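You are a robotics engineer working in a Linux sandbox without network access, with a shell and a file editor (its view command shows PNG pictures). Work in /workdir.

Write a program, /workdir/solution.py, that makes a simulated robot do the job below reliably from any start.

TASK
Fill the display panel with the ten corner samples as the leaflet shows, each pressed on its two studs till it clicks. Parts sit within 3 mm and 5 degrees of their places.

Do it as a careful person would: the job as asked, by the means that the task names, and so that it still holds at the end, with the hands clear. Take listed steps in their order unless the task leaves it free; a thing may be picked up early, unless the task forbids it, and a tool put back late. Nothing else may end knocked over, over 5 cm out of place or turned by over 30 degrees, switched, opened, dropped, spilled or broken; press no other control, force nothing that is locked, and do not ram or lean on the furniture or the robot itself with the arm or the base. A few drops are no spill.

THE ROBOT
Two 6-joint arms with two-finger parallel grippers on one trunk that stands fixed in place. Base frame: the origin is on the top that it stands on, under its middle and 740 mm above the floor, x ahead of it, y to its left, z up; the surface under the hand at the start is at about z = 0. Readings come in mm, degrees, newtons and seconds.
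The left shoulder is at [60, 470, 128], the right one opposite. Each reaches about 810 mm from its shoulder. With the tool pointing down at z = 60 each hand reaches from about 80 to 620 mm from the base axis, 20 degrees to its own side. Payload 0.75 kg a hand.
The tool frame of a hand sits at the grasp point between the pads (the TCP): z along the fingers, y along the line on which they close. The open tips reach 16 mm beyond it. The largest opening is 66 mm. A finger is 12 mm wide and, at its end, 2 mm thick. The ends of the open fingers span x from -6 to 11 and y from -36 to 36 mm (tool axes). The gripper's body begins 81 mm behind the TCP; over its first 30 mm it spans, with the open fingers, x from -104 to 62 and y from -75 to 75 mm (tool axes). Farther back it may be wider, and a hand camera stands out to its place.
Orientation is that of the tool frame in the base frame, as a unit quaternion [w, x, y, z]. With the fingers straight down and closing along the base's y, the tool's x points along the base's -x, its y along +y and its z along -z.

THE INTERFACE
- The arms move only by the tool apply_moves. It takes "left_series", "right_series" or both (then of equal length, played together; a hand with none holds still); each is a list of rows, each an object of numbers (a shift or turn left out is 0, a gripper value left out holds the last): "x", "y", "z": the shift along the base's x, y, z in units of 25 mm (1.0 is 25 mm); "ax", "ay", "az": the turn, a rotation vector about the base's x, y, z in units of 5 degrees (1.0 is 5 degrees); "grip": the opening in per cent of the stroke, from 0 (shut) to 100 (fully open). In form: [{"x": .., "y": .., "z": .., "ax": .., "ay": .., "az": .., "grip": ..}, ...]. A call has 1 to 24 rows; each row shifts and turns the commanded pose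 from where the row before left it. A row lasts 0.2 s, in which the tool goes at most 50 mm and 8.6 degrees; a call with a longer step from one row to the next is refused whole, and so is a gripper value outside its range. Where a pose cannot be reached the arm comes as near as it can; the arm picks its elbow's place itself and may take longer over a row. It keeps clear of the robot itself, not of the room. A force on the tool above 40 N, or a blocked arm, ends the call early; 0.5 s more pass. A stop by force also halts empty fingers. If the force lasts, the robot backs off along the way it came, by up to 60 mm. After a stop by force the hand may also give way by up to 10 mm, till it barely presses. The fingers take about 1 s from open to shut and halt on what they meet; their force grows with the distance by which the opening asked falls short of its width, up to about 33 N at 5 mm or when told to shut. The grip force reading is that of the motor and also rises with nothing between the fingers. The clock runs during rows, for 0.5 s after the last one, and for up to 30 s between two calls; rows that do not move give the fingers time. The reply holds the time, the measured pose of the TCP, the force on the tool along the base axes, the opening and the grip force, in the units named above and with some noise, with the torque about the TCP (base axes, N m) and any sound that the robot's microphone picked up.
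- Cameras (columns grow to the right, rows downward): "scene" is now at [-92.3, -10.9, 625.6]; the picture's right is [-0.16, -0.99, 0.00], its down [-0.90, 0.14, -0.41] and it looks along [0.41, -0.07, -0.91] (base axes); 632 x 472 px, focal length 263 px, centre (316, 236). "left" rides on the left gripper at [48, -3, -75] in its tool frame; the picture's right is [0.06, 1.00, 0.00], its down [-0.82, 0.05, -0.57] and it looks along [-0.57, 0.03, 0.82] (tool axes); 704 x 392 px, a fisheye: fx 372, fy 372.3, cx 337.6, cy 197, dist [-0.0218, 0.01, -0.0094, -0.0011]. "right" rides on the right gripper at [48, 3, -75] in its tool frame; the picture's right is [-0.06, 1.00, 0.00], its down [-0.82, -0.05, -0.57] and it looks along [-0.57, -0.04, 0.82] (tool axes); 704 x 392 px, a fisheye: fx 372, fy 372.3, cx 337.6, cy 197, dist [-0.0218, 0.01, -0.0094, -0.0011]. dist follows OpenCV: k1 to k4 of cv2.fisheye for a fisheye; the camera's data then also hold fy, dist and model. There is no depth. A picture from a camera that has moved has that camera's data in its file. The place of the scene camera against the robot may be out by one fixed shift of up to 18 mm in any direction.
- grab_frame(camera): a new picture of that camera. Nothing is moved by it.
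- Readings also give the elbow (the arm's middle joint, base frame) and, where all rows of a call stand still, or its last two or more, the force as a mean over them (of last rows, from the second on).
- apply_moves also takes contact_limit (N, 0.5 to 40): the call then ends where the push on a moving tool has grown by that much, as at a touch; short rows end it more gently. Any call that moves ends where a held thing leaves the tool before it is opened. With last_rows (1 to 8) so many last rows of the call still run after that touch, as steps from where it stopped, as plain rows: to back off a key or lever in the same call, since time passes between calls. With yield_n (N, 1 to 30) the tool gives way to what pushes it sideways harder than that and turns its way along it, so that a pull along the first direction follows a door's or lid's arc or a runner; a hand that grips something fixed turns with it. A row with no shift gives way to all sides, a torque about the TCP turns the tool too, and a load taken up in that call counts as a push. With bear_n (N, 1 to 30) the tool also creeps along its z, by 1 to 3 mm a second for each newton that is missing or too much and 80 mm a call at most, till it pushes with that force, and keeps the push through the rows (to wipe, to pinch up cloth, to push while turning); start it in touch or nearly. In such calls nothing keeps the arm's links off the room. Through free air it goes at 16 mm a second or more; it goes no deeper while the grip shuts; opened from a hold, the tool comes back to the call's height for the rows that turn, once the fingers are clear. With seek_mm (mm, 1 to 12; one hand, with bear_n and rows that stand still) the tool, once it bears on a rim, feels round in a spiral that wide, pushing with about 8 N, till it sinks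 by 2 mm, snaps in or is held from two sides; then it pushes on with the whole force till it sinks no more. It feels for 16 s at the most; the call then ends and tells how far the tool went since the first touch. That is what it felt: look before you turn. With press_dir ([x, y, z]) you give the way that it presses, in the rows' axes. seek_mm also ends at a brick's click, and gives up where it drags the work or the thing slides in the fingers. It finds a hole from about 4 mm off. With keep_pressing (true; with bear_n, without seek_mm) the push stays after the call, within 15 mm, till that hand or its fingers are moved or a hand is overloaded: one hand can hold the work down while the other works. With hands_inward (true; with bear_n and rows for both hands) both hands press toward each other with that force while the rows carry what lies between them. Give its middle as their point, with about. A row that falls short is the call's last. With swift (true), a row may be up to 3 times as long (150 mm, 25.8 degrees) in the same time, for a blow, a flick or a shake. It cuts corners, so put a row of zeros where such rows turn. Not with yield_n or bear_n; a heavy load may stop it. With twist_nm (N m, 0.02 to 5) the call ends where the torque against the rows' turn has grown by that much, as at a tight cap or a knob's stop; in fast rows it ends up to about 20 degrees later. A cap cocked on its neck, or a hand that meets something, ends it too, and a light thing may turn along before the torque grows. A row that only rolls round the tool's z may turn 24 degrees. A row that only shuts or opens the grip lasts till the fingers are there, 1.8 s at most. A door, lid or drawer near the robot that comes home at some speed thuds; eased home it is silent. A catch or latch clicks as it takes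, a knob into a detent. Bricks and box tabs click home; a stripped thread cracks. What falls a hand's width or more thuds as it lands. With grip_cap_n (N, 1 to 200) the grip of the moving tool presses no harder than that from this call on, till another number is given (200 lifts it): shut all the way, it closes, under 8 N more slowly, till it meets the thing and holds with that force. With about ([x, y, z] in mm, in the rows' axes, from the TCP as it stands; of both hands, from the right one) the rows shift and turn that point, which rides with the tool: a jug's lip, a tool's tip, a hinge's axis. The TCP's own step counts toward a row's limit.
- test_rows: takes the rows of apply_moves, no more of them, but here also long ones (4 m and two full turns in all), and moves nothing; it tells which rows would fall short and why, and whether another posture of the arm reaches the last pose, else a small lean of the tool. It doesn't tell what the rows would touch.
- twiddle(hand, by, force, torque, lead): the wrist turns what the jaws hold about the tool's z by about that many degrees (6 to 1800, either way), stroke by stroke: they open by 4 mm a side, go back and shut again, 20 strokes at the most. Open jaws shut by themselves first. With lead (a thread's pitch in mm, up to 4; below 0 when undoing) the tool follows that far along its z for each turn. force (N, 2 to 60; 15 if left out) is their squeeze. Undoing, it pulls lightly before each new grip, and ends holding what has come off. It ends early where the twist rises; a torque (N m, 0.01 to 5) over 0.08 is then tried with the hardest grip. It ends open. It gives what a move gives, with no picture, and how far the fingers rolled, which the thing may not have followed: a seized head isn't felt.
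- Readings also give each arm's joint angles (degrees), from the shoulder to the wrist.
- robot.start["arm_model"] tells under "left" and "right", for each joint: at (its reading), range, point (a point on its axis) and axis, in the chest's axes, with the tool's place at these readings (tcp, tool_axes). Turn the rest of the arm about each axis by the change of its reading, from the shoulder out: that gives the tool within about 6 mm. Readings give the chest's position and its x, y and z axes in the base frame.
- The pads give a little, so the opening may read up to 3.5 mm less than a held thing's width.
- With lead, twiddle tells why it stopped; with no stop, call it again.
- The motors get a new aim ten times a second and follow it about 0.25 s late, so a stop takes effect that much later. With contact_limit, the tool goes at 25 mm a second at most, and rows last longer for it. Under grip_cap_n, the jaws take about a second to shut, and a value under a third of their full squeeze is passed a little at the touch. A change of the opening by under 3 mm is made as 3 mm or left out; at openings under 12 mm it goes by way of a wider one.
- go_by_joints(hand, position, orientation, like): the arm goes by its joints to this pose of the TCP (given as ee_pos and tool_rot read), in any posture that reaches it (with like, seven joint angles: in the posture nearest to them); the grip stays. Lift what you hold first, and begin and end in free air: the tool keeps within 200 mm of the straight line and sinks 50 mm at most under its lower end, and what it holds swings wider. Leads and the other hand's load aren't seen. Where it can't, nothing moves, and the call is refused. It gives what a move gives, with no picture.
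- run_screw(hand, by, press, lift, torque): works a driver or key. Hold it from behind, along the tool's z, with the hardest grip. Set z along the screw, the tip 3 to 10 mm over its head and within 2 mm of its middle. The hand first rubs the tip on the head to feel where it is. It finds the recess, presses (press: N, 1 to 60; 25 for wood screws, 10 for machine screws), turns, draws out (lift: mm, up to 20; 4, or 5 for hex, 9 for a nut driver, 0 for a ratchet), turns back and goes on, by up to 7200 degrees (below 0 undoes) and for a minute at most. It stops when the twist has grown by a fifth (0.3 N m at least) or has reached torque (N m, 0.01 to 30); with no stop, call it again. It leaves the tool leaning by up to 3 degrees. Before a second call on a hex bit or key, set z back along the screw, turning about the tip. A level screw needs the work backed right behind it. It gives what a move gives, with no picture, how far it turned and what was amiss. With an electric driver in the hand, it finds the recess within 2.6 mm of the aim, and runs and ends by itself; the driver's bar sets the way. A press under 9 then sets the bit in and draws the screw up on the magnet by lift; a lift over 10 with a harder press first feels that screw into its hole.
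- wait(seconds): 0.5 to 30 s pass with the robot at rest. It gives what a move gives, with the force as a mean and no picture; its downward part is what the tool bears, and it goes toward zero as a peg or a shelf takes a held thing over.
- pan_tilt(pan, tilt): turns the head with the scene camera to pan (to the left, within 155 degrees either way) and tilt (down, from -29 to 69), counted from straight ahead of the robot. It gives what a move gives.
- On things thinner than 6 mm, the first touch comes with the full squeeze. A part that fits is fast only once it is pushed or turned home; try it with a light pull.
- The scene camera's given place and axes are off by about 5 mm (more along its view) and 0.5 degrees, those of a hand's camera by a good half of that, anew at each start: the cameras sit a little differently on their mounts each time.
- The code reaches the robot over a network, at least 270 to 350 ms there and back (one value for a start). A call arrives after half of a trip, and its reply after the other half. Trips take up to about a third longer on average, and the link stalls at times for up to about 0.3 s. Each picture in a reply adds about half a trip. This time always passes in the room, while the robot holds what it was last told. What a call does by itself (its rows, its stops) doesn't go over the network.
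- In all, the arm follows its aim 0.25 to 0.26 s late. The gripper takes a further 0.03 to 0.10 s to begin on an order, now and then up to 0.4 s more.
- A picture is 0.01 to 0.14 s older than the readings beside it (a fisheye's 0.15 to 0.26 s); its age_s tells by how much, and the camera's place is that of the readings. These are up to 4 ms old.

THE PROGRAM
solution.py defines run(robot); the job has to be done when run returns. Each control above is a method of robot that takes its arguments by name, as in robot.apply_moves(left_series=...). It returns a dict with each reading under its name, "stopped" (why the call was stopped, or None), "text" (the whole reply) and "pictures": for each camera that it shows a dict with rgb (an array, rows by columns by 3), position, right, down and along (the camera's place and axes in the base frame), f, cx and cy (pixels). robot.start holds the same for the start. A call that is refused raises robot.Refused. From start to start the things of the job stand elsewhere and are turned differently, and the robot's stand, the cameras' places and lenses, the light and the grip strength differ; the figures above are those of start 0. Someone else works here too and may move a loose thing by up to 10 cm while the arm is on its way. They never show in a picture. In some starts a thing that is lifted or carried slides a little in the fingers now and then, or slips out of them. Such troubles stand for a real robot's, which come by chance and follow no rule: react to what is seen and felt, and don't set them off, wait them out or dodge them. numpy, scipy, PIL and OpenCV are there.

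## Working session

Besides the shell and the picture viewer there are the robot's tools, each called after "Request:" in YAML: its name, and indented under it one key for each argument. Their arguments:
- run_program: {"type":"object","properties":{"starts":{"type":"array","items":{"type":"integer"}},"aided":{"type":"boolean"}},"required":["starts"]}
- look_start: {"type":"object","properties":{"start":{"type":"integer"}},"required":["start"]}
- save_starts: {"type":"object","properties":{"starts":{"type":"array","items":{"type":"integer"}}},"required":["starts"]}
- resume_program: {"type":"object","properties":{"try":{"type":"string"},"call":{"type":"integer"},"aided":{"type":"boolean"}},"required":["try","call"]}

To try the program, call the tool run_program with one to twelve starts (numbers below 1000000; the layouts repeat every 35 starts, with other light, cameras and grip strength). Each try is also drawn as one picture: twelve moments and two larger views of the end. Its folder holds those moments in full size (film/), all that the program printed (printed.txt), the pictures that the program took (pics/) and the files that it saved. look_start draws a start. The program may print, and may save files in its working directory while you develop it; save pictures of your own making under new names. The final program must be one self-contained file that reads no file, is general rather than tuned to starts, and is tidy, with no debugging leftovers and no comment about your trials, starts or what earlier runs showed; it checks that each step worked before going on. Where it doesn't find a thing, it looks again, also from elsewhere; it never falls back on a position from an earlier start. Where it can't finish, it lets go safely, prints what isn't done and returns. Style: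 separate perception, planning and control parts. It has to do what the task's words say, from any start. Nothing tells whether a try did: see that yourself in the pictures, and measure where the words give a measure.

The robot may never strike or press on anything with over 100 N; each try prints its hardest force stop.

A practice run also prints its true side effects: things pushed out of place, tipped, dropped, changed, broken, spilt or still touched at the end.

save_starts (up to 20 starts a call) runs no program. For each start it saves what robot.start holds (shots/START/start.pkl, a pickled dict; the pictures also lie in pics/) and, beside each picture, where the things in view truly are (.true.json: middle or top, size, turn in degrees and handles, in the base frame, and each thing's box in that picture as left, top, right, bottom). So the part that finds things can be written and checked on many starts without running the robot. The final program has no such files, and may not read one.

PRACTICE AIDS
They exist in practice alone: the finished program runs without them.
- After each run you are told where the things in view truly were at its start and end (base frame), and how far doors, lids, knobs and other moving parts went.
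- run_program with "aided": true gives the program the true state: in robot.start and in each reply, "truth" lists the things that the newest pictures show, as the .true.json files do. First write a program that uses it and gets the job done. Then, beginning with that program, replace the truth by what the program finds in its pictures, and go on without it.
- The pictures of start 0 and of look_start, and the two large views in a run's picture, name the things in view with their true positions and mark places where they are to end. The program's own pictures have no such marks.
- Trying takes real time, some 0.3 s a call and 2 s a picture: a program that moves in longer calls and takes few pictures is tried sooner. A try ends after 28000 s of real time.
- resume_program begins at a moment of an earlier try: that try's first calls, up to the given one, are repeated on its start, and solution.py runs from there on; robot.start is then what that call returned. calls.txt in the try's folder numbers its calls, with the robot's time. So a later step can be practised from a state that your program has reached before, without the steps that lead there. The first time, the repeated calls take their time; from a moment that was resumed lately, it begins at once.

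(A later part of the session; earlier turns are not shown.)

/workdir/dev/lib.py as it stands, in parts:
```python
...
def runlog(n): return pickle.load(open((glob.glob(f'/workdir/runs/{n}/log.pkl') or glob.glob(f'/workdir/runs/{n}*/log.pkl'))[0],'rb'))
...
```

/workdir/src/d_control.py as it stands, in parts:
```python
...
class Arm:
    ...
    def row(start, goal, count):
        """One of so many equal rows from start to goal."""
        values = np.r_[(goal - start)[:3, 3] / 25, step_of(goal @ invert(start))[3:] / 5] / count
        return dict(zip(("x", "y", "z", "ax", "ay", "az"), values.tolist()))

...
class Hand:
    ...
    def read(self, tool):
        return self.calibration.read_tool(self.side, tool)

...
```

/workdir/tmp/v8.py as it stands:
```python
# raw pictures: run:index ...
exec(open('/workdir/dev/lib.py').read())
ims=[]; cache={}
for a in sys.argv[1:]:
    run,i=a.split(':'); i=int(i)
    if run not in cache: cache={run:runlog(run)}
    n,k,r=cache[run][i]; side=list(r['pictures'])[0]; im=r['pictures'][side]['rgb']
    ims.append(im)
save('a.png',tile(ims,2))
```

```bash
cd /workdir; cat src/e_job.py
```

```text
# ======================================================================
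# The job
# ======================================================================

class Job:
    """Takes the samples in the leaflet's order and presses each on its studs."""

    ATTEMPTS = 14
    PLAIN, FAINT = 25, 14
    HEAD_VIEWS = [(0, 58), (-25, 52), (25, 52), (0, 68)]
    PANEL_VIEWS = [((-65, 25, 145), 0, 0), ((45, 70, 75), -135, 0), ((-95, 50, 65), -45, -15)]

    def __init__(self, robot):
        self.link = Link(robot)
        arms = self.link.arms
        mounts = {side: invert(arm.read) @ Picture(robot.start["pictures"][side]).camera for side, arm in arms.items()}
        self.calibration = Calibration({side: arm.linkage for side, arm in arms.items()}, mounts)
        self.samples = [Sample(*step) for step in LEAFLET]
        self.planner = Planner(self.calibration, self.samples)
        self.hands = {side: Hand(arm, self.planner) for side, arm in arms.items()}
        self.head_error = np.eye(4)
        self.head_view = None
        self.snaps_before = self.pops_before = self.tries_with_hold = 0

    def seated(self):
        return [(sample.moulding, sample.seat) for sample in self.samples if sample.seated]

    def seat_of(self, sample):
        return self.calibration.panel() @ sample.seat

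    def holder(self):
        return next((hand for hand in self.hands.values() if hand.sample), None)

    def clicked(self):
        """Whether one more sample is home than when listening began."""
        return self.link.snaps - self.snaps_before > self.link.pops - self.pops_before

    def listen_anew(self):
        self.snaps_before, self.pops_before = self.link.snaps, self.link.pops

    def make_way_for(self, hand):
        for other in self.hands.values():
            if other is not hand:
                other.park()

    # ---- Getting to know the table ----

    def look_over_table(self, view):
        if view != self.head_view:
            self.link.call("pan_tilt", pan=view[0], tilt=view[1])
            self.head_view = view
        return Survey(self.link.picture("scene"))

    def prepare(self):
        """Find the panel and the board, and calibrate both arms and the head's camera on the panel."""
        for view in self.HEAD_VIEWS:
            survey = self.look_over_table(view)
            placed = survey.panel(survey.picture.camera)
            if placed is not None:
                break
        else:
            raise Setback("the panel is not in sight")
        self.calibration.place_panel(survey.picture.camera @ placed, 12, 0.5)
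        panel = self.calibration.panel()
        board = invert(panel) @ survey.board(panel @ invert(placed), panel)
        self.planner.board = panel @ board
        for hand in self.hands.values():
            self.calibrate(hand)
        self.planner.board = self.calibration.panel() @ board
        self.head_error = self.calibration.panel() @ invert(survey.picture.camera @ placed)

    def calibrate(self, hand):
        self.make_way_for(hand)
        seen = 0
        for (x, y, z), yaw, lean in 2 * self.PANEL_VIEWS:
            above = self.calibration.panel() @ flat_pose(x, y * hand.outward, z, yaw * hand.outward)
            hand.go(above @ pose(turn=(0, 180 - lean, 0)), opening=STROKE)
            picture = self.link.picture(hand.side)
            self.calibration.observe_fingers(hand.side, picture, hand.arm.width)
            picture.cover_fingers(self.calibration.mount(hand.side), hand.arm.width)
            fit = self.calibration.observe(hand.side, picture)
            if fit:
                seen, hand.white = seen + 1, PanelView(picture, fit.placed).face_colour()
            if seen == len(self.PANEL_VIEWS):
                return
        raise Setback(f"the {hand.side} camera doesn't find the panel")

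    def follow_panel(self, survey):
        """See in a picture of the head's camera whether the panel has been moved; whether it is in sight."""
        camera = self.head_error @ survey.picture.camera
        placed = survey.panel(camera, self.seated())
        if placed is None:
            return False
        if np.abs(step_of(invert(camera @ placed) @ self.calibration.panel())[[0, 1, 5]] / (8, 8, 2)).max() > 1:
            self.calibration.place_panel(camera @ placed, 4, 1)
        return True

    def find_panel(self):
        self.make_way_for(None)
        self.calibration.doubt_panel(3, 0.6)
        if not any(self.follow_panel(self.look_over_table(view)) for view in self.HEAD_VIEWS):
            raise Setback("the panel is not in sight")

    def survey(self, wanted):
        """With both arms aside, find the loose samples, until the wanted one is among them.

        The head's camera may miss a sample or mistake it, so every other search begins at its last sure place.
        """
        self.make_way_for(None)
        for view in self.HEAD_VIEWS:
            survey = self.look_over_table(view)
            self.follow_panel(survey)
            camera = self.head_error @ survey.picture.camera
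            if self.planner.leaflet is None:
                self.planner.leaflet = survey.leaflet(camera, self.planner.board)
            room = self.planner.room()
            white = PanelView(survey.picture, invert(camera) @ self.calibration.panel(), self.seated()).face_colour()
            names = [sample.name for sample in self.samples if not sample.seated]
            sightings = survey.samples(camera, self.planner.board, white, names, lambda points: room.distances(points) > 5)
            self.planner.assign(sightings, camera[:3, 3])
            if wanted.sure_place is not None and wanted.setbacks % 2 == 0:
                wanted.place = wanted.sure_place
                return
            if wanted.place is not None:
                wanted.place = self.planner.rests(wanted, wanted.place)[0]
                return
        wanted.false_places.clear()
        raise Setback("it is not in sight")

    # ---- Taking a sample ----

    def choose_grasp(self, sample):
        for grasp in self.planner.grasps(sample, sample.place)[:8]:
            hand, tool = self.hands[grasp.side], sample.place @ grasp.hold
            self.make_way_for(hand)
            if hand.arm.reaches(hand.route(self.planner.viewpoint(tool), 95) + [hand.read(tool)]):
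                sample.tried_grasps.append(grasp)
                return hand, grasp.hold
        sample.false_places.append(sample.place)
        raise Setback("no grasp reaches it")

    def measure(self, hand, picture, sample, guess, reach, turn):
        """The evidence for a sample near a guess, in a picture of the hand's camera, and its place there."""
        view, camera = SampleView(picture, sample.moulding), self.calibration.camera(hand.side, picture)
        place = view.lying(camera, guess, reach, turn, partial(self.planner.rests, sample))
        if sample.setbacks and reach > 10 and not view.found(0.9):
            place = view.tumbled(camera, guess, partial(self.planner.is_above_ground, sample))
        if place is None or not view.has_own_colour(hand.white):
            return -np.inf, None
        return view.evidence(), place

    def find_lying(self, hand, sample):
        """Measure a sample's place from its viewpoint; if it doesn't show plainly there, look round from farther up."""
        evidence, place = self.measure(hand, hand.look(), sample, sample.place, 20, 18)
        if evidence < self.PLAIN:
            sample.false_places.append(sample.place)
            hand.move(hand.tool @ pose((12, 0, -30)))
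            picture = hand.look()
            found = [(evidence, place), self.measure(hand, picture, sample, sample.place, 32, 30)]
            camera = self.calibration.camera(hand.side, picture)
            rough = SampleView(picture, sample.moulding).anywhere(camera, sample.place, hand.white)
            if rough is not None:
                found.append(self.measure(hand, picture, sample, rough, 20, 18))
            evidence, place = max(found, key=itemgetter(0))
        if evidence < self.FAINT - 2 * sample.setbacks:
            raise Setback("it isn't where it was seen")
        sample.place = place
        if evidence >= self.PLAIN:
            sample.sure_place = place

    def approach(self, sample):
        """Bring a hand over the sample, with a grasp that suits the sample's measured place."""
        for _ in range(3):
            hand, hold = self.choose_grasp(sample)
            guess = sample.place
            hand.go(self.planner.viewpoint(guess @ hold), opening=self.planner.viewing_opening(sample, hand.side, guess @ hold))
            self.find_lying(hand, sample)
            cost = self.planner.taking_cost(self.planner.solids(sample), sample, hand.side, sample.place @ hold)
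            if np.isfinite(cost) and apart(sample.place, guess) < 35 and hand.is_near(sample.place @ hold):
                return hand, hold
        sample.false_places.append(sample.place)
        raise Setback("no grasp suits it")

    def take(self, sample):
        """Pick the sample up, unless it sits on its studs, and measure how it lies in the fingers."""
        hand, hold = self.approach(sample)
        at_seat = apart(sample.place, self.seat_of(sample)) < 6
        if at_seat and not sample.stubborn and (self.clicked() or self.sits_on_studs(hand, sample)):
            return
        above = pose((0, 0, 22)) @ hold
        hand.move(sample.place @ above, opening=sample.taking_opening)
        hand.settle(sample.place @ above, 2.5, 4, 2)
        _, place = self.measure(hand, hand.look(), sample, sample.place, 6, 3)
        if place is None:
            raise Setback("it has gone from under the hand")
        sample.place = place
        hand.reach_down(sample.place @ hold)
        hand.grip(sample)
        hand.rise(30)
        if at_seat:
            self.listen_anew()
        sample.stubborn, sample.false_places, sample.tried_grasps, self.tries_with_hold = False, [], [], 0
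        self.measure_hold(hand)

    def measure_hold(self, hand):
        """Update how the sample lies in the fingers; gives the picture with the sample marked as hidden."""
        picture, moulding = hand.look(), hand.sample.moulding
        placed = SampleView(picture, moulding).held(self.calibration.mount(hand.side), hand.hold)
        if placed is None or hand.arm.width < moulding.width - 5:
            raise Setback("it isn't seen in the fingers")
        hand.in_view = placed
        return picture.without([(moulding, placed)])

    def carry(self, hand, place):
        """Carry the sample to just above a place."""
        over = raised(place, self.planner.carry_height() - place[2, 3]) @ hand.hold
        hand.go(over, height=over[2, 3])

    def put_down(self, hand):
        """Lay the held sample on a free part of the board."""
        sample = hand.sample
        place = self.planner.spare_place(sample, hand.side, hand.hold)
        self.carry(hand, place)
        hand.move(raised(place, 8) @ hand.hold, pace=15)
        hand.push(place @ hand.hold, 4)
        hand.release(wider=4)

    # ---- Seating a sample ----

    def sight_holes(self, hand):
        """From one picture: how high the held sample's holes are over the panel."""
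        def heights(panel):
            return transform(invert(panel) @ hand.in_view, HOLES)[:, 2]

        picture = self.measure_hold(hand)
        fit = self.calibration.observe(hand.side, picture, self.seated(), lambda panel: heights(panel).min() > STUD_HEIGHT + 1)
        if not fit:
            raise Setback("the panel isn't where it was")
        return hole_offsets(hand.in_view, fit.placed @ hand.sample.seat)

    def has_sunk(self, hand):
        offsets = self.sight_holes(hand)
        return offsets[:, 2].max() < 3 and np.abs(offsets[:, :2]).max() < 2.5

    def at_seat(self, hand, height):
        return raised(self.seat_of(hand.sample), height) @ hand.hold

    def set_on_studs(self, hand):
        """Line the holes up over the studs and lower the sample until it sits on them."""
        self.tries_with_hold += 1
        self.carry(hand, self.seat_of(hand.sample))
        self.sight_holes(hand)
        for _ in range(3):
            hand.move(self.at_seat(hand, 13), pace=12)
            hand.settle(self.at_seat(hand, 12), 1.2, 4, 2)
            if self.has_sunk(hand):
                return
            hand.settle(self.at_seat(hand, 9), 0.8, 3.5, 3)
            hand.lower_onto(self.at_seat(hand, 1))
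            if self.has_sunk(hand):
                return
            hand.seek()
            if self.clicked() or self.has_sunk(hand):
                return
            hand.rise(15)
            self.calibration.doubt_panel(1.5, 0.3)
        raise Setback("it doesn't go on its studs")

    def sits_on_studs(self, hand, sample):
        """Whether the hand's camera, looking down, sees the sample sit on its studs."""
        self.calibration.doubt_panel(1, 0.2)
        picture = hand.look()
        covered = picture.without([(sample.moulding, invert(self.calibration.camera(hand.side, picture)) @ self.seat_of(sample))])
        self.calibration.observe(hand.side, covered, self.seated())
        seat = self.seat_of(sample)
        place = SampleView(picture, sample.moulding).lying(self.calibration.camera(hand.side, picture), seat, 8, 6,
                                                           lambda guess: [raised(seat, 1)])
        return place is not None and apart(place, seat) < (6 if self.clicked() else 3.8)

    def press_with_fingertips(self, sample):
        """Press the sample home with a fingertip over each stud."""
        side, top = self.planner.pressing_pose(sample, {side: hand.arm.joints[5] for side, hand in self.hands.items()})
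        hand = self.hands[side]
        self.make_way_for(hand)
        hand.go(raised(top, 18), height=top[2, 3] + 25, opening=PRESS_OPENING)
        hand.settle(raised(top, 12), 1.5, 7, 3)
        hand.push(top, 4)
        hand.press(top, 30)
        hand.ease_off()
        hand.rise(35)
        if not self.sits_on_studs(hand, sample):
            raise Setback("it has come off its studs")

    def press_home(self, sample):
        """Press a sample that sits on its studs till it has clicked; after a pop, its neighbours too."""
        neighbours = [other for other in self.samples if other.seated and self.link.pops > self.pops_before]
        neighbours.sort(key=lambda other: apart(other.seat, sample.seat))
        for loose in (sample, *neighbours[:3], sample):
            if not self.clicked():
                self.press_with_fingertips(loose)
        if not self.clicked():
            sample.stubborn = True
            raise Setback("it doesn't click")

    def mount(self, sample):
        """One attempt at a sample, from wherever it is to its click."""
        if not sample.held:
            if sample.place is None:
                self.survey(sample)
            self.take(sample)
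        hand = self.holder()
        if hand and (self.tries_with_hold > 1 or not self.planner.can_seat(sample, hand.side, hand.hold)):
            self.put_down(hand)
            self.take(sample)
            hand = self.holder()
        if hand:
            self.set_on_studs(hand)
            if not self.clicked():
                hand.press(hand.tool, 27, give=3)
            hand.release()
            sample.place = self.seat_of(sample)
            if not self.sits_on_studs(hand, sample):
                raise Setback("it doesn't sit on its studs")
        self.press_home(sample)
        sample.seated = True

    # ---- The whole job ----

    def get_clear(self):
        """Lift the hands out of whatever they touch, keeping a sample that is still held."""
        for hand in self.hands.values():
            if hand.sample and hand.arm.width < hand.sample.moulding.width - 5:
                hand.forget_sample()
            if not hand.sample and hand.tool[2, 3] < 70:
                hand.release()
            if hand.tool[2, 3] < 75:
                hand.ease_off()
                hand.rise(80 - hand.tool[2, 3])

    def recover(self, sample):
        """After a setback: get clear, and find out anew where things are."""
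        sample.setbacks += 1
        self.get_clear()
        if sample.held:
            self.find_panel()
        else:
            self.survey(sample)

    def persist(self, subject, step, recovery):
        """Try a step until it works; whether it did."""
        for attempt in range(self.ATTEMPTS):
            try:
                if attempt:
                    recovery()
                step()
                return True
            except (Setback, ValueError) as setback:
                print(f"{subject}: {setback}.")
        return False

    def withdraw(self):
        self.get_clear()
        if self.holder():
            self.put_down(self.holder())
        self.make_way_for(None)

    def do(self):
        if self.persist("Getting ready", self.prepare, self.get_clear):
            for sample in self.samples:
                self.listen_anew()
                if not self.persist(f"The {sample.name} sample", partial(self.mount, sample), partial(self.recover, sample)):
                    break
        if self.planner.board is not None:
            self.persist("Withdrawing", self.withdraw, self.get_clear)


def run(robot):
    job = Job(robot)
    job.do()
    missing = [sample.name for sample in job.samples if not sample.seated]
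    print(f"Not on the panel: {', '.join(missing)}." if missing else "All ten samples have clicked onto the panel.")
```

```bash
cd /workdir; ls runs/030_start12; awk '$1>=218 && $1<=285' runs/030_start12/trace.txt | cut -c1-260 | head -80; cat tmp/pr.py; cat dev/harness.py | head -120
```

```text
calls.txt
film
film.png
log.pkl
pics
printed.txt
solution.py
trace.txt
220   385   done brown [359.9 -10.2   0.7] ([349.0, -78.0, 35.0], -90.0, 0, [25.0, 45.0]) ([357.0, -14.0, 20.0], -90.0, 0, [9.0, 31.0]) real 847
222   390 == red right at [ 362.2 -234.7   18.   150.5    0. ] hold [10.  37.9 22.3] lean 10 flipped False
224   396   lying red True 0.98 153 moved [-0.3  0.6 -1.1  0.1 -0.3 -2.2] z,tilt [7.9 0.3] ([358.0, -240.0, 18.0], -77.0, 0, [9.0, 27.0])
230   403   held True 0.67 88 slid [-1.5 -0.3  5.4  0.4 -9.9 -0.5]
230   403   took gap [ 9.5 32.6 11. ] w 19.8
232   417    ! apply_moves stopped in row 24 (right hand): the held thing left the tool; the commanded pose is now the measured one  
232   417 SETBACK in mount the right hand was stopped: stopped in row 24 (right hand): the held thing left the tool; the commanded pose is now the measured one
236   427 survey [] [347.5  98.2  -1.6]
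237   427 == red left at [361.6 -67.2  26.8 126.5  20. ] hold [49.7 10.  22.4] lean 28 flipped True
240   435   lying red True 0.83 118 moved [ 8.   3.3 -4.4 -6.6 12.2 10.2] z,tilt [16.4 11.3] ([351.0, -65.0, 29.0], -90.0, 12, [9.0, 49.0])
240   435   tumbled red True 0.89 122 at [353.3 -61.8  24.7 135.9  10.8] ([351.0, -65.0, 29.0], -90.0, 12, [9.0, 49.0])
251   458   took gap [42.3 10.4  3.3] w 19.2
253   461   holes [-0.1  2.6 32.  -0.   2.7 31.8] (257, 0.9) F [ 2.8 -3.1 -1.1]
257   467   holes [-0.1  0.3 12.6  0.1  0.5 12.7] (199, 0.85) F [0.5 0.4 1.4]
260   471   holes [ 1.2 -0.1  1.6  1.1 -0.2  1.7] (181, 0.84) F [0.6 0.  8.9]
267   481   press left in grip False [ 10.1 -10.3  28.1] w 19.2
279   499    ! apply_moves  snap 
279   499   press left tips True [ 1.3 -0.6 25.2] w 42.0
282   503   done red [347.4 100.   -1.4] ([341.0, 160.0, 34.0], -92.0, 0, [25.0, 43.0]) ([345.0, 96.0, 20.0], -92.0, 0, [9.0, 31.0]) real 1028
283   503 == pink left at [210.8 380.5  17.5 126.5   0. ] hold [ 9.  33.  21.5] lean 0 flipped False
exec(open('/workdir/dev/lib.py').read())
np.set_printoptions(precision=1,suppress=True,linewidth=220)
def show(L,side,name,a,b):
  for i in range(a,b+1):
    n,k,r=L[i]
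    if side+'_ee_pos' not in r or n=='grab_frame': continue
    c,S,P=restore(L,i); rd=readpose(r,side); t=c.true_tool(side,rd); cmd=L[i-1][1]["snap"]['hands'][side][3]
    tr=[x for x in r.get('truth',[]) if x['name'].startswith(name)]
    print(i,n[:5],len(k.get(side+'_series',[])),'t',r['t'],'true',t[:3,3],'cmd-read',(cmd-rd)[:3,3],'F',np.array(r[side+'_contact_force']),'w',r[side+'_width'],r.get('heard') or '',(r['stopped'] or '')[:30],(tr[0]["centre"],tr[0]["yaw"],tr[0]["foot_top_z"]) if tr else "")
if __name__=='__main__':
  L=runlog(sys.argv[1]); show(L,sys.argv[2],sys.argv[3],int(sys.argv[4]),int(sys.argv[5]))
import pickle, time, traceback
np.set_printoptions(precision=1,suppress=True,linewidth=220)
class Spy:
    def __init__(s,robot):
        s.robot=robot; s.start=robot.start; s.Refused=robot.Refused; s.log=[('start',{},robot.start)]; s.last=robot.start; s.out=open('trace.txt','w',buffering=1); s.job=None; s.t0=time.time()
    def __getattr__(s,n):
        f=getattr(s.robot,n)
        def g(**k):
            if s.job: s.note(snap=snapshot(s.job))
            r=f(**k); s.log.append((n,dict(k),r))
            if 'left_ee_pos' in r: s.last=r
            if r.get('stopped') or r.get('heard') or 'short' in r['text']: s.say('   !',n,(r.get('stopped') or '')[:110],r.get('heard') or '',[v for k,v in r.items() if 'short' in k or 'reach' in k] or '')
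            return r
        return g
    def say(s,*a): print(f"{len(s.log)-1:3} {s.last['t']:5.0f}",*a,file=s.out)
    def truth(s,n):
        for t in s.log[-1][2].get('truth',[]):
            if t['name'].startswith(n): return t
    def note(s,**k): s.log[-1][1].update(k)
def brief(n):
    t=R.truth(n); return t and (t['centre'],t['yaw'],t['tilt'],t['foot_top_z'])
def wrap(cls,name,after):
    f=getattr(cls,name)
    def g(*a,**k):
        try: r=f(*a,**k)
        except Setback as e:
            if not hasattr(e,'told'): R.say('SETBACK in',name,str(e)[:150]); e.told=1
            raise
        except Exception as e:
            if not hasattr(e,'told'): R.say('EXC',traceback.format_exc()); e.told=1
            raise
        after(r,*a,**k); return r
    setattr(cls,name,g)
def mid(s): return np.r_[transform(s.place,s.moulding.middle),yaw_of(s.place),tilt_of(s.place)] if s.place is not None else None
def on_obs(r,c,side,p,seated=(),*a):
    R.note(camera=c.camera(side,p),panel=c.panel(),panel_fit=r and r.placed,seated=[(next(n for n,m in MOULDINGS.items() if m is a),b) for a,b in seated]); R.obs=r and (r.count,round(float(r.support),2))
    if not r or r.support<.65 or R.job.planner.board is None or not any(s.place is not None for s in R.job.samples): R.say('  panel',side,R.obs,c.state[48:],c.state[c.BLOCK[side]][18:21],brief('display') and brief('display')[:2])
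def on_lying(r,v,camera,guess,*a):
    n=next(n for n,m in MOULDINGS.items() if m is v.moulding); R.note(kind='lying',name=n,camera=camera,guess=guess,placed=v.fit.placed,clear=v.picture.clear>0)
    q=camera@v.fit.placed
    if r is None or v.fit.support<.72 or a[0]>10: R.say('  lying',n,r is not None,round(v.fit.support,2),v.fit.count,'moved',step_of(pose(-v.moulding.middle)@invert(guess)@q@pose(v.moulding.middle)),'z,tilt',np.r_[transform(q,v.moulding.middle)[2]-v.moulding.height/2,tilt_of(q)],brief(n))
def on_held(r,v,mount,hold):
    n=next(n for n,m in MOULDINGS.items() if m is v.moulding); R.note(kind='held',name=n,mount=mount,hold=hold,placed=v.fit.placed,clear=v.picture.clear>0)
    d=step_of(mount@v.fit.placed@hold)
    if r is None or v.fit.support<.7 or np.abs(d).max()>2: R.say('  held',r is not None,round(v.fit.support,2),v.fit.count,'slid',d)
def on_tumbled(r,v,camera,guess,*a):
    n=next(n for n,m in MOULDINGS.items() if m is v.moulding); R.note(kind='lying',name=n,camera=camera,guess=guess,placed=v.fit.placed,clear=v.picture.clear>0); q=camera@v.fit.placed
    R.say('  tumbled',n,r is not None,round(v.fit.support,2),v.fit.count,'at',np.r_[transform(q,v.moulding.middle),yaw_of(q),tilt_of(q)],brief(n))
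wrap(SampleView,'tumbled',on_tumbled)
wrap(SampleView,'anywhere',lambda r,v,*a:R.say('  anywhere',r is not None and np.r_[transform(r,v.moulding.middle),yaw_of(r),tilt_of(r)]))
wrap(Calibration,'observe',on_obs); wrap(SampleView,'lying',on_lying); wrap(SampleView,'held',on_held)
wrap(Job,'measure',lambda r,j,h,p,s,g,reach,t:(r[0]<25 and reach>10) and R.say('  evidence',s.name,round(r[0],1)))
wrap(Job,'choose_grasp',lambda r,j,s:R.say('==',s.name,r[0].side,'at',mid(s),'hold',r[1][:3,3],'lean',round(180-tilt_of(r[1])),'flipped',bool(r[1][:2,0].sum()>0)))
wrap(Job,'survey',lambda r,j,s:(R.note(kind='survey',head_error=j.head_error,board=j.planner.board,panel=j.calibration.panel()),R.say('survey',[x.name for x in j.samples if not x.seated and x.place is None],j.calibration.state[48:])))
wrap(Job,'sight_holes',lambda r,j,h:R.say('  holes',r.ravel(),R.obs,'F',h.arm.force))
wrap(Hand,'press',lambda r,h,*a,**k:R.say('  press',h.side,'in grip' if h.sample else 'tips',R.job.clicked(),h.arm.force,'w',h.arm.width))
wrap(Job,'sits_on_studs',lambda r,*a:r or R.say('  not on studs'))
wrap(Job,'take',lambda r,j,s:j.holder() and R.say('  took gap',transform(j.holder().hold,(0,0,TIP)),'w',j.holder().arm.width))
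wrap(Job,'mount',lambda r,j,s:R.say('  done',s.name,j.calibration.state[48:],brief(s.name),brief('display'),'real',round(time.time()-R.t0)))
for _n in ('prepare','recover','withdraw'): wrap(Job,_n,lambda *a:0)
wrap(Hand,'seek',lambda r,h:R.say('  seek F',h.arm.force,h.arm.in_step))
wrap(Job,'put_down',lambda r,j,h:R.say('  put down'))
plain_run=run
def run(robot):
    global R
    R=Spy(robot)
    try: plain_run(R)
    except Exception: R.say(traceback.format_exc()); raise
    finally: R.say('snaps',R.job.link.snaps,'pops',R.job.link.pops); R.say('end real',round(time.time()-R.t0)); pickle.dump(R.log,open('log.pkl','wb'))
def snapshot(j):
    c=j.calibration
    return dict(state=c.state.copy(),cov=c.covariance.copy(),last=dict(c.last_joints),board=j.planner.board,head_error=j.head_error,
        samples=[(s.place,s.seated) for s in j.samples],hands={k:(h.sample and h.sample.name,h.in_view,h.white,h.arm.command,h.arm.in_step,h.arm.bias.copy(),h.parked) for k,h in j.hands.items()})
_init=Job.__init__
def _i(j,robot):
    _init(j,robot); R.job=j
Job.__init__=_i
```

```bash
cd /workdir; cat src/d_control.py
```

```text
# ======================================================================
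# Control
# ======================================================================

class Setback(Exception):
    """A step did not work out."""


class Link:
    """Passes calls to the robot, hands the readings to both arms and listens.

    A sample snaps as it clicks home, and pops if it comes loose again.
    """

    def __init__(self, robot):
        self.robot, self.snaps, self.pops = robot, 0, 0
        self.arms = {side: Arm(self, side, robot.start) for side in ("left", "right")}

    def call(self, name, **arguments):
        try:
            reply = getattr(self.robot, name)(**arguments)
        except self.robot.Refused as refusal:
            raise Setback(f"{name} was refused: {refusal}") from None
        heard = str(reply.get("heard", ""))
        self.snaps += heard.count("snap")
        self.pops += heard.count("pop")
        if "t" in reply:
            for arm in self.arms.values():
                arm.absorb(reply)
        return reply

    def picture(self, camera):
        return Picture(self.call("grab_frame", camera=camera)["pictures"][camera])


class Arm:
    """Moves one arm in read poses, making up for the sag and friction of its joints."""

    ROW_SHIFT, ROW_TURN, ROWS = 45.0, 8.2, 24
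    FRICTION = np.array([0.15, 0.55, 0.30, 0.25, 0.22, 0.25])
    NEAR = np.array([0.04, 0.08, 0.08, 0.10, 0.10, 0.15])
    SAG = np.array([0.0, -0.8, -1.2, 0.0, 0.0, 0.0])
    GIVE = np.array([0.13, 0.13, 0.13, 0.5, 0.5, 0.5])

    def __init__(self, link, side, start):
        self.link, self.side = link, side
        self.linkage = Linkage(start["arm_model"][side], np.array(start["chest position"]))
        self.bias = np.zeros(6)
        self.absorb(start)
        self.lose_step()

    def absorb(self, reply):
        """Keep this arm's readings from a reply."""
        w, x, y, z = reply[self.side + "_tool_rot"]
        self.read = frame(Rotation.from_quat([x, y, z, w]).as_matrix(), reply[self.side + "_ee_pos"])
        self.joints = self.linkage.joints(self.read)
        self.force = np.array(reply.get(self.side + "_mean force", reply[self.side + "_contact_force"]))
        self.width = reply[self.side + "_width"]
        self.stopped = reply["stopped"]
        if not self.stopped and self.side + " hand out of reach" in reply["text"]:
            self.stopped = "the pose is out of reach"
        if self.stopped:
            self.lose_step()

    def lose_step(self):
        """The robot's commanded pose is no longer known exactly."""
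        self.command, self.in_step = self.resting(), False

    def resting(self):
        """The command that just holds the arm where it is."""
        return self.linkage.tool(self.joints + self.sag(self.joints))

    def sag(self, joints):
        return self.SAG * self.linkage.loads(joints) + self.bias

    @staticmethod
    def row(start, goal, count):
        """One of so many equal rows from start to goal."""
        values = np.r_[(goal - start)[:3, 3] / 25, step_of(goal @ invert(start))[3:] / 5] / count
        return dict(zip(("x", "y", "z", "ax", "ay", "az"), values.tolist()))

    def rows(self, start, goal, pace):
        shift, turn = np.linalg.norm((goal - start)[:3, 3]), np.linalg.norm(step_of(goal @ invert(start))[3:])
        count = int(max(1, np.ceil(shift / pace), np.ceil(turn / self.ROW_TURN)))
        return [self.row(start, goal, count) for _ in range(count)]

    def send(self, commands=(), opening=None, rest=0, pace=ROW_SHIFT, **options):
        """Lead the command through these poses; False if the robot stopped on the way."""
        self.resync()
        rows = []
        for goal in commands:
            rows += self.rows(self.command, goal, pace)
            self.command = goal
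        rows += [{} for _ in range(rest)]
        if opening is not None:
            rows = rows or [{}]
            rows[0]["grip"] = float(np.clip(100 * opening / STROKE, 0, 100))
        for first in range(0, len(rows), self.ROWS):
            self.link.call("apply_moves", **{self.side + "_series": rows[first:first + self.ROWS]}, **options)
            if self.stopped:
                break
        if "bear_n" in options:
            self.lose_step()
        return not self.stopped

    def resync(self):
        """Where the robot's commanded pose isn't known, set it to one that keeps the arm where it is."""
        if self.in_step:
            return
        self.bias = np.zeros(6)
        goal = self.resting()
        x, y, z, w = Rotation.from_matrix(goal[:3, :3]).as_quat().tolist()
        like = np.insert(self.joints * self.linkage.signs, 2, 0).tolist()
        with suppress(Setback):
            self.link.call("go_by_joints", hand=self.side, position=goal[:3, 3].tolist(), orientation=[w, x, y, z], like=like)
            self.command, self.in_step = goal, not self.stopped

    def aim(self, joints, start):
        """The command that brings the joints from start to these angles."""
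        way = np.clip((joints - start) / self.NEAR / 3, -1, 1)
        return joints + self.sag(joints) + self.FRICTION * way

    def learn(self, before):
        """After a free move, see how far the joints rest from their commands."""
        lag = self.linkage.joints(self.command) - self.joints - self.sag(self.joints)
        moved = self.joints - before
        friction = np.where(np.abs(moved) > 3 * self.NEAR, self.FRICTION * np.sign(moved),
                            np.clip(lag, -self.FRICTION, self.FRICTION))
        self.bias = np.clip(self.bias + 0.6 * (lag - friction), -1.2, 1.2)

    def travel(self, goals, opening=None, rest=1, **options):
        """Go through read poses in straight lines, turning the way that the joints allow."""
        self.resync()
        commands, start, first = [], self.joints, self.linkage.joints(self.command)
        self.bias *= np.exp(-np.abs(self.linkage.joints(goals[-1]) - start).max() / 60)
        for goal in goals:
            before, joints = start, np.clip(self.linkage.joints(goal), *(self.linkage.limits + (1.5, -1.5)).T)
            last = self.aim(joints, start)
            commands += self.linkage.between(first, last, 24, 135)
            start, first = joints, last
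        arrived = self.send(commands, opening, rest, **options)
        if arrived:
            self.learn(before)
        return arrived

    def settle(self, goal, across, up, tries, **options):
        """Correct until the read pose is this near to the goal."""
        for _ in range(tries):
            shift = (goal - self.read)[:3, 3]
            turn = np.linalg.norm(step_of(goal @ invert(self.read))[3:])
            if np.hypot(*shift[:2]) < across and abs(shift[2]) < up and turn < 0.8:
                break
            if not self.travel([goal], **options):
                return False
        return True

    def reaches(self, goals):
        """Whether the robot can follow these read poses, without moving it."""
        rows, last = [], self.command
        for goal in goals:
            joints = self.linkage.joints(goal)
            for between in self.linkage.between(self.linkage.joints(last), joints + self.sag(joints), 45, 300):
                rows, last = rows + [self.row(last, between, 1)], between
        try:
            return "fall short" not in self.link.call("test_rows", **{self.side + "_series": rows})["text"]
        except Setback:
            return True

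    def pushing(self, joints, force):
        """The command with which the arm, held at these angles, exerts this force."""
        torques = self.linkage.torques(joints, force)
        return self.linkage.tool(joints + self.sag(joints) + self.GIVE * torques
                                 + self.FRICTION * np.clip(torques, -1, 1))


class Hand:
    """An arm and its camera, moved in true poses. A move that is stopped raises a Setback."""

    TOUCH = 16

    def __init__(self, arm, planner):
        self.arm, self.side, self.planner, self.calibration = arm, arm.side, planner, planner.calibration
        self.outward = np.sign(arm.linkage.shoulder[1])
        self.sample = self.in_view = self.white = None
        self.parked = False

    @property
    def hold(self):
        """The tool's pose in the frame of the held sample, which is in_view in the camera's frame."""
        return invert(self.calibration.mount(self.side) @ self.in_view)

    @property
    def tool(self):
        return self.calibration.true_tool(self.side, self.arm.read)

    def read(self, tool):
        return self.calibration.read_tool(self.side, tool)

    def check(self, arrived):
        self.parked = False
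        if not arrived:
            raise Setback(f"the {self.side} hand was stopped: {self.arm.stopped}")

    def look(self):
        picture = self.arm.link.picture(self.side)
        picture.cover_fingers(self.calibration.mount(self.side), self.arm.width + 0.8 * bool(self.sample))
        return picture

    def route(self, goal, height):
        spheres = laden_spheres(self.sample.moulding, self.hold) if self.sample else hand_spheres(STROKE)
        return [self.read(stop) for stop in self.planner.route(self.side, self.tool, goal, spheres, height)]

    def go(self, goal, height=95.0, opening=None):
        """Travel to a pose, crossing at this height or above."""
        self.check(self.arm.travel(self.route(goal, height), opening, rest=2))

    def is_near(self, goal):
        """Whether a short move leads to a pose, short of the joints' stops and without the wrist unwinding."""
        joints = self.calibration.read_joints(self.side, goal)
        return abs(joints[5] - self.arm.joints[5]) < 90 and self.arm.linkage.margin(joints) > 0

    def read_near(self, goal):
        if not self.is_near(goal):
            raise Setback(f"the {self.side} arm is at the end of its reach")
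        return self.read(goal)

    def move(self, goal, **options):
        self.check(self.arm.travel([self.read_near(goal)], **options))

    def settle(self, goal, across, up, tries, **options):
        self.check(self.arm.settle(self.read_near(goal), across, up, tries, **options))

    def reach_down(self, goal):
        """Lower the open fingers on either side of a sample's leg, stopping at a touch."""
        self.move(goal, pace=10, contact_limit=self.TOUCH)
        if self.tool[2, 3] - goal[2, 3] < 7:
            self.settle(goal, 2.5, 2, 3, contact_limit=self.TOUCH)
        if (np.abs(step_of(invert(goal) @ self.tool)[:3]) > (7, 5.5, 5)).any():
            raise Setback("the fingers don't get down beside it")

    def seek(self):
        """Let the robot feel for the studs."""
        self.arm.send(rest=6, bear_n=12, seek_mm=3, press_dir=[0, 0, -1])

    def push(self, goal, force, pace=8.0):
        """Lean downward with this force on what holds the tool up at this pose."""
        joints = self.calibration.read_joints(self.side, goal)
        self.check(self.arm.send([self.arm.pushing(joints, (0, 0, -force))], rest=1, pace=pace))

    def lower_onto(self, goal):
        """Come down gently till the tool bears on what holds it up at about this pose."""
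        for force in (6, 12, 18):
            self.push(goal, force, pace=4)
            if self.arm.force[2] > 5:
                break

    def press(self, goal, most, give=np.inf):
        """Press harder and harder, till it clicks, the push is this hard, or the tool has sunk this far."""
        snaps, height = self.arm.link.snaps, self.arm.read[2, 3]
        for force in range(18, 70, 6):
            self.push(goal, force)
            if self.arm.link.snaps > snaps or self.arm.force[2] > most or height - self.arm.read[2, 3] > give:
                break

    def ease_off(self):
        self.arm.send([self.arm.resting()], rest=1, pace=15)

    def grip(self, sample):
        """Shut the fingers on a sample at its place."""
        self.check(self.arm.send(opening=0))
        if not sample.moulding.width - 3.5 < self.arm.width < sample.moulding.width + 1.5:
            raise Setback("the fingers missed it")
        self.sample, sample.held = sample, True
        self.in_view = invert(self.tool @ self.calibration.mount(self.side)) @ sample.place

    def forget_sample(self):
        """The sample has left the fingers, and lies somewhere below them."""
        if self.sample:
            self.sample.place = self.sample.sure_place = self.planner.rests(self.sample, self.tool @ invert(self.hold))[0]
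            self.sample.held, self.sample = False, None

    def rise(self, height, opening=None):
        """Go straight up, out of any contact."""
        arm, top = self.arm, self.arm.read[2, 3] + height
        self.parked = False
        for _ in range(3):
            arm.travel([raised(arm.read, top - arm.read[2, 3])], opening, pace=20)
            if arm.read[2, 3] > top - 10:
                break

    def release(self, wider=0):
        """Let go and rise, opening no wider than close neighbours allow."""
        opening = self.arm.width + 6 + wider
        self.ease_off()
        self.arm.send(opening=opening)
        self.forget_sample()
        self.rise(40, opening=opening + 4)

    def park(self):
        """Get out of the way of the other arm and of the head's camera; a held sample stays low."""
        if self.parked:
            return
        if self.sample:
            height = self.planner.carry_height() + self.hold[2, 3]
            self.go(frame(self.tool[:3, :3], transform(self.planner.board, (0, 280 * self.outward, height))), height)
        else:
            self.go(shifted(DOWN, (300, 400 * self.outward, 230)), opening=STROKE)
        self.parked = True
```

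```bash
cd /workdir; cat > tmp/q.py <<'E'
exec(open('/workdir/dev/lib.py').read())
np.set_printoptions(precision=1,suppress=True,linewidth=220)
L=runlog(sys.argv[1])
for i in range(int(sys.argv[2]),int(sys.argv[3])+1):
    n,k,r=L[i]
    tr={x['name'][:7]:(x['centre'],x['yaw']) for x in r.get('truth',[]) if x['name'].startswith(('display',sys.argv[4]))}
    print(i,n[:8],r.get('t'),[len(k.get(s+'_series',[])) for s in('left','right')],r.get('left_ee_pos'),r.get('right_ee_pos'),r.get('right_contact_force'),r.get('right_width'),r.get('heard') or '',tr)
E
OMP_NUM_THREADS=1 timeout 200 python tmp/q.py 030_start12 219 238 red; cat runs/030_start12/printed.txt | tail -20; cat dev/drop.py
```

```text
219 apply_mo 384.8 [4, 0] [342.0, -53.4, 77.8] [294.1, -408.0, 232.7] [1.1, 0.1, -0.1] 66.0  {'red cor': ([358.0, -240.0, 18.0], -77.0), 'display': ([357.0, -14.0, 20.0], -90.0)}
220 grab_fra None [0, 0] None None None None  {'red cor': ([358.0, -240.0, 18.0], -77.0), 'display': ([357.0, -14.0, 20.0], -90.0)}
221 apply_mo 390.4 [16, 0] [301.0, 394.1, 231.4] [294.1, -408.0, 232.8] [-0.7, -0.2, 0.0] 66.0  {'red cor': ([358.0, -240.0, 18.0], -77.0)}
222 test_row None [0, 6] None None None None  {'red cor': ([358.0, -240.0, 18.0], -77.0)}
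223 apply_mo 396.0 [0, 22] [300.7, 394.2, 231.4] [373.3, -249.4, 83.2] [-0.3, 0.2, 0.5] 66.0  {'red cor': ([358.0, -240.0, 18.0], -77.0), 'display': ([357.0, -14.0, 20.0], -90.0)}
224 grab_fra None [0, 0] None None None None  {'red cor': ([358.0, -240.0, 18.0], -77.0), 'display': ([357.0, -14.0, 20.0], -90.0)}
225 apply_mo 398.0 [0, 2] [300.6, 394.2, 231.4] [365.7, -261.5, 50.8] [1.4, 0.6, 0.9] 34.0  {'red cor': ([358.0, -240.0, 18.0], -77.0), 'display': ([357.0, -14.0, 20.0], -90.0)}
226 grab_fra None [0, 0] None None None None  {'red cor': ([358.0, -240.0, 18.0], -77.0), 'display': ([357.0, -14.0, 20.0], -90.0)}
227 apply_mo 400.5 [0, 4] [300.1, 394.3, 231.8] [365.3, -262.0, 29.3] [-0.1, 0.0, 2.1] 34.0  {'red cor': ([358.0, -240.0, 18.0], -77.0), 'display': ([357.0, -14.0, 20.0], -90.0)}
228 apply_mo 401.8 [0, 1] [300.1, 394.3, 231.8] [365.2, -262.3, 28.8] [0.5, -0.5, 3.3] 19.2  {'red cor': ([360.0, -240.0, 18.0], -77.0), 'display': ([357.0, -14.0, 20.0], -90.0)}
229 apply_mo 403.2 [0, 3] [300.0, 394.3, 231.9] [363.7, -263.3, 58.1] [0.5, -0.9, -3.1] 19.8  {'red cor': ([358.0, -243.0, 35.0], -74.0), 'display': ([357.0, -14.0, 20.0], -90.0)}
230 grab_fra None [0, 0] None None None None  {'red cor': ([358.0, -243.0, 35.0], -74.0), 'display': ([357.0, -14.0, 20.0], -90.0)}
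231 apply_mo 410.7 [0, 24] [299.8, 394.4, 232.0] [351.2, -245.9, 86.0] [-3.0, -1.9, 0.0] 18.6  {'red cor': ([357.0, -254.0, 61.0], 109.0), 'display': ([357.0, -14.0, 20.0], -90.0)}
232 apply_mo 416.8 [0, 24] [299.7, 394.4, 232.0] [352.4, -15.3, 80.8] [-0.8, -2.1, 1.0] 0.0  {'red cor': ([351.0, -65.0, 29.0], -90.0), 'display': ([346.0, 95.0, 20.0], -92.0)}
233 go_by_jo 417.9 [0, 0] [299.7, 394.4, 232.1] [352.7, -15.2, 81.8] [-2.1, -4.2, -0.3] 0.0  {'red cor': ([351.0, -65.0, 29.0], -90.0), 'display': ([346.0, 95.0, 20.0], -92.0)}
234 apply_mo 423.5 [0, 24] [299.6, 394.4, 232.1] [312.1, -295.5, 196.5] [2.4, 2.3, 0.8] 66.0  {'red cor': ([351.0, -65.0, 29.0], -90.0), 'display': ([346.0, 95.0, 20.0], -92.0)}
235 apply_mo 426.7 [0, 12] [299.6, 394.4, 232.2] [295.6, -407.5, 230.7] [0.1, 1.4, -0.6] 66.0  {'red cor': ([351.0, -65.0, 29.0], -90.0), 'display': ([346.0, 95.0, 20.0], -92.0)}
236 grab_fra None [0, 0] None None None None  {'red cor': ([351.0, -65.0, 29.0], -90.0), 'display': ([346.0, 95.0, 20.0], -92.0)}
237 test_row None [5, 0] None None None None  {'red cor': ([351.0, -65.0, 29.0], -90.0), 'display': ([346.0, 95.0, 20.0], -92.0)}
238 go_by_jo 431.0 [0, 0] [299.6, 394.3, 232.3] [295.7, -407.5, 231.0] [0.2, 0.3, -0.8] 66.0  {'red cor': ([351.0, -65.0, 29.0], -90.0), 'display': ([346.0, 95.0, 20.0], -92.0)}
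The blue sample: the right hand was stopped: let go.
The gold sample: the left hand was stopped: let go.
The red sample: the right hand was stopped: stopped in row 24 (right hand): the held thing left the tool; the commanded pose is now the measured one.
The pink sample: the left hand was stopped: let go.
The white sample: the left hand was stopped: let go.
The orange sample: the right hand was stopped: let go.
The orange sample: the right hand was stopped: stopped in row 13 (right hand): the held thing left the tool; the commanded pose is now the measured one.
The orange sample: the fingers missed it.
All ten samples have clicked onto the panel.
# practice only: lets samples go in mid-carry, to exercise the recovery
_carry=Job.carry
_dropped=set()
def carry_drop(j,hand,place):
    s=hand.sample; rng=np.random.default_rng([int(abs(R.start['left_ee_pos'][0]*1000+R.start['right_ee_pos'][2]*10)),len(s.name),s.row])
    if s.name in _dropped or rng.random()>DROP_SHARE or apart(place,j.seat_of(s))>5: return _carry(j,hand,place)
    _dropped.add(s.name)
    over=raised(place,j.planner.carry_height()-place[2,3])@hand.hold; arm=hand.arm
    keep=arm.send; left=rng.uniform(*DROP_LEFT)
    def send(commands=(),opening=None,rest=0,pace=45,**o):
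        arm.send=keep; rows=[]; P=[]
        for g in commands:
            new=arm.rows(arm.command,g,pace); P+=[arm.command[:3,3]+(g-arm.command)[:3,3]*(k+1)/len(new) for k in range(len(new))]; rows+=new; arm.command=g
        d=np.linalg.norm((np.array(P)-P[-1])[:,:2],axis=1); k=int(np.argmax(d<=left+45))
        rows[k]['grip']=55.; rows=rows[:k+2]
        for f in range(0,len(rows),24): j.link.call('apply_moves',**{hand.side+'_series':rows[f:f+24]})
        j.link.call('apply_moves',**{hand.side+'_series':[{'grip':0}]}); arm.lose_step()
        R.say('  DROPPED',s.name,round(left),brief(s.name),'w',arm.width); arm.stopped='let go'; return False
    arm.send=send
    _carry(j,hand,place)
Job.carry=carry_drop
DROP_SHARE,DROP_LEFT=0.55,(10,130)
```

```bash
cd /workdir; OMP_NUM_THREADS=1 timeout 200 python tmp/pr.py 030_start12 right red 226 233; cat > tmp/q2.py <<'E'
exec(open('/workdir/dev/lib.py').read())
np.set_printoptions(precision=1,suppress=True,linewidth=220)
L=runlog('030_start12')
for i in (229,230,231,232):
    n,k,r=L[i]
    print(i,[x for x in r.get('truth',[]) if x['name'].startswith('red')])
    if 'right_series' in k: print(np.array([[row.get(c,0)*s for c,s in zip(('x','y','z','ax','ay','az'),(25,25,25,5,5,5))] for row in k['right_series']]).cumsum(0)[[0,3,6,9,12,15,18,21,-1] if len(k['right_series'])>21 else [-1]])
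print(L[232][2]['text'])
E
OMP_NUM_THREADS=1 timeout 200 python tmp/q2.py; OMP_NUM_THREADS=1 timeout 100 python tmp/v8.py 030_start12:226 030_start12:230
```

```text
227 apply 4 t 400.5 true [ 369.3 -253.7   29.6] cmd-read [1.3 0.8 2.5] F [-0.1  0.   2.1] w 34.0   ([358.0, -240.0, 18.0], -77.0, [9.0, 27.0])
228 apply 1 t 401.8 true [ 369.1 -253.9   29.1] cmd-read [1.4 1.1 3. ] F [ 0.5 -0.5  3.3] w 19.2   ([360.0, -240.0, 18.0], -77.0, [9.0, 27.0])
229 apply 3 t 403.2 true [ 367.5 -254.6   58.5] cmd-read [ 6.4  3.1 13. ] F [ 0.5 -0.9 -3.1] w 19.8   ([358.0, -243.0, 35.0], -74.0, [0.0, 71.0])
231 apply 24 t 410.7 true [ 354.2 -236.4   86. ] cmd-read [  7.2 272.4  10.2] F [-3.  -1.9  0. ] w 18.6   ([357.0, -254.0, 61.0], 109.0, [12.0, 109.0])
232 apply 24 t 416.8 true [349.5  -5.   82.3] cmd-read [ 6.  41.8 15.4] F [-0.8 -2.1  1. ] w 0.0  stopped in row 24 (right hand) ([351.0, -65.0, 29.0], -90.0, [9.0, 49.0])
233 go_by 0 t 417.9 true [349.7  -4.9  83.3] cmd-read [ 1.7  3.2 10.6] F [-2.1 -4.2 -0.3] w 0.0   ([351.0, -65.0, 29.0], -90.0, [9.0, 49.0])
229 [{'name': 'red corner sample', 'centre': [358.0, -243.0, 35.0], 'size': [107.0, 68.0, 18.0], 'yaw': -74.0, 'tilt': 26, 'foot_top_z': [0.0, 71.0]}]
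[[ 3.6  0.9 39.3  0.5 -1.1 -0.4]]
230 [{'name': 'red corner sample', 'centre': [358.0, -243.0, 35.0], 'size': [107.0, 68.0, 18.0], 'yaw': -74.0, 'tilt': 26, 'foot_top_z': [0.0, 71.0]}]
231 [{'name': 'red corner sample', 'centre': [357.0, -254.0, 61.0], 'size': [107.0, 68.0, 18.0], 'yaw': 109.0, 'tilt': 41, 'foot_top_z': [12.0, 109.0]}]
[[ -1.4  -0.9  25.7  -0.2  -0.2  -0.3]
 [ -3.2   1.4  25.2  -3.2  -2.5  22.5]
 [ -4.9   3.7  24.8  -6.1  -4.6  45.4]
 [ -6.7   6.   24.3  -8.8  -6.6  68.2]
 [ -8.4   8.3  23.8 -11.3  -8.4  91.1]
 [-10.2  10.6  23.4 -13.6 -10.1 114. ]
 [-11.9  12.9  22.9 -15.7 -11.6 137. ]
 [-13.7  15.2  22.4 -17.7 -12.8 160. ]
 [-14.8  16.8  22.1 -18.9 -13.6 175.3]]
232 [{'name': 'red corner sample', 'centre': [351.0, -65.0, 29.0], 'size': [107.0, 68.0, 18.0], 'yaw': -90.0, 'tilt': 12, 'foot_top_z': [9.0, 49.0]}]
[[ -0.6   0.8  -0.2  -0.6  -0.4   7.7]
 [ -2.3   3.1  -0.6  -2.2  -1.3  30.7]
 [ -4.1   5.4  -1.1  -3.7  -2.   53.7]
 [ -5.8   7.7  -1.6  -5.1  -2.5  76.8]
 [ -7.6  10.   -2.   -6.3  -2.8  99.8]
 [ -9.3  12.3  -2.5  -7.3  -2.9 122.9]
 [-11.1  14.6  -3.   -8.2  -2.8 145.9]
 [ -3.9 143.3  -1.7  -4.5 -11.5 157.8]
 [  0.9 229.1  -0.8  -1.  -16.8 165.5]]
t: 416.8
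left_ee_pos: [299.7, 394.4, 232.0]
left_tool_rot: [-0.001, -0.001, 1.0, -0.013]
left_contact_force: [0.3, 0.0, -0.9]
left_torque: [0.03, -0.05, 0.03]
left_width: 66.0
left_gripper_force: 0.1
left_joint angles: [16.3, -20.6, 0.0, 110.2, 1.5, 90.0, 16.3]
left_elbow: [12.0, 484.2, 429.9]
right_ee_pos: [352.4, -15.3, 80.8]
right_tool_rot: [-0.03, 0.909, 0.394, 0.131]
right_contact_force: [-0.8, -2.1, 1.0]
right_torque: [-0.07, 0.1, -0.02]
right_width: 0.0
right_gripper_force: 26.4
right_joint angles: [59.5, 30.4, 0.0, 75.8, -6.9, 59.7, -164.8]
right_elbow: [163.0, -295.0, 356.9]
right joints allow a turn about the tool's z of: [340.0, -10.0]
chest position: [0.0, 0.0, 128.0]
chest axes: [[1.0, 0.0, 0.0], [0.0, 1.0, 0.0], [0.0, 0.0, 1.0]]
head pan, tilt: [0.1, 57.9]
stopped in row 24 (right hand): the held thing left the tool; the commanded pose is now the measured one
```

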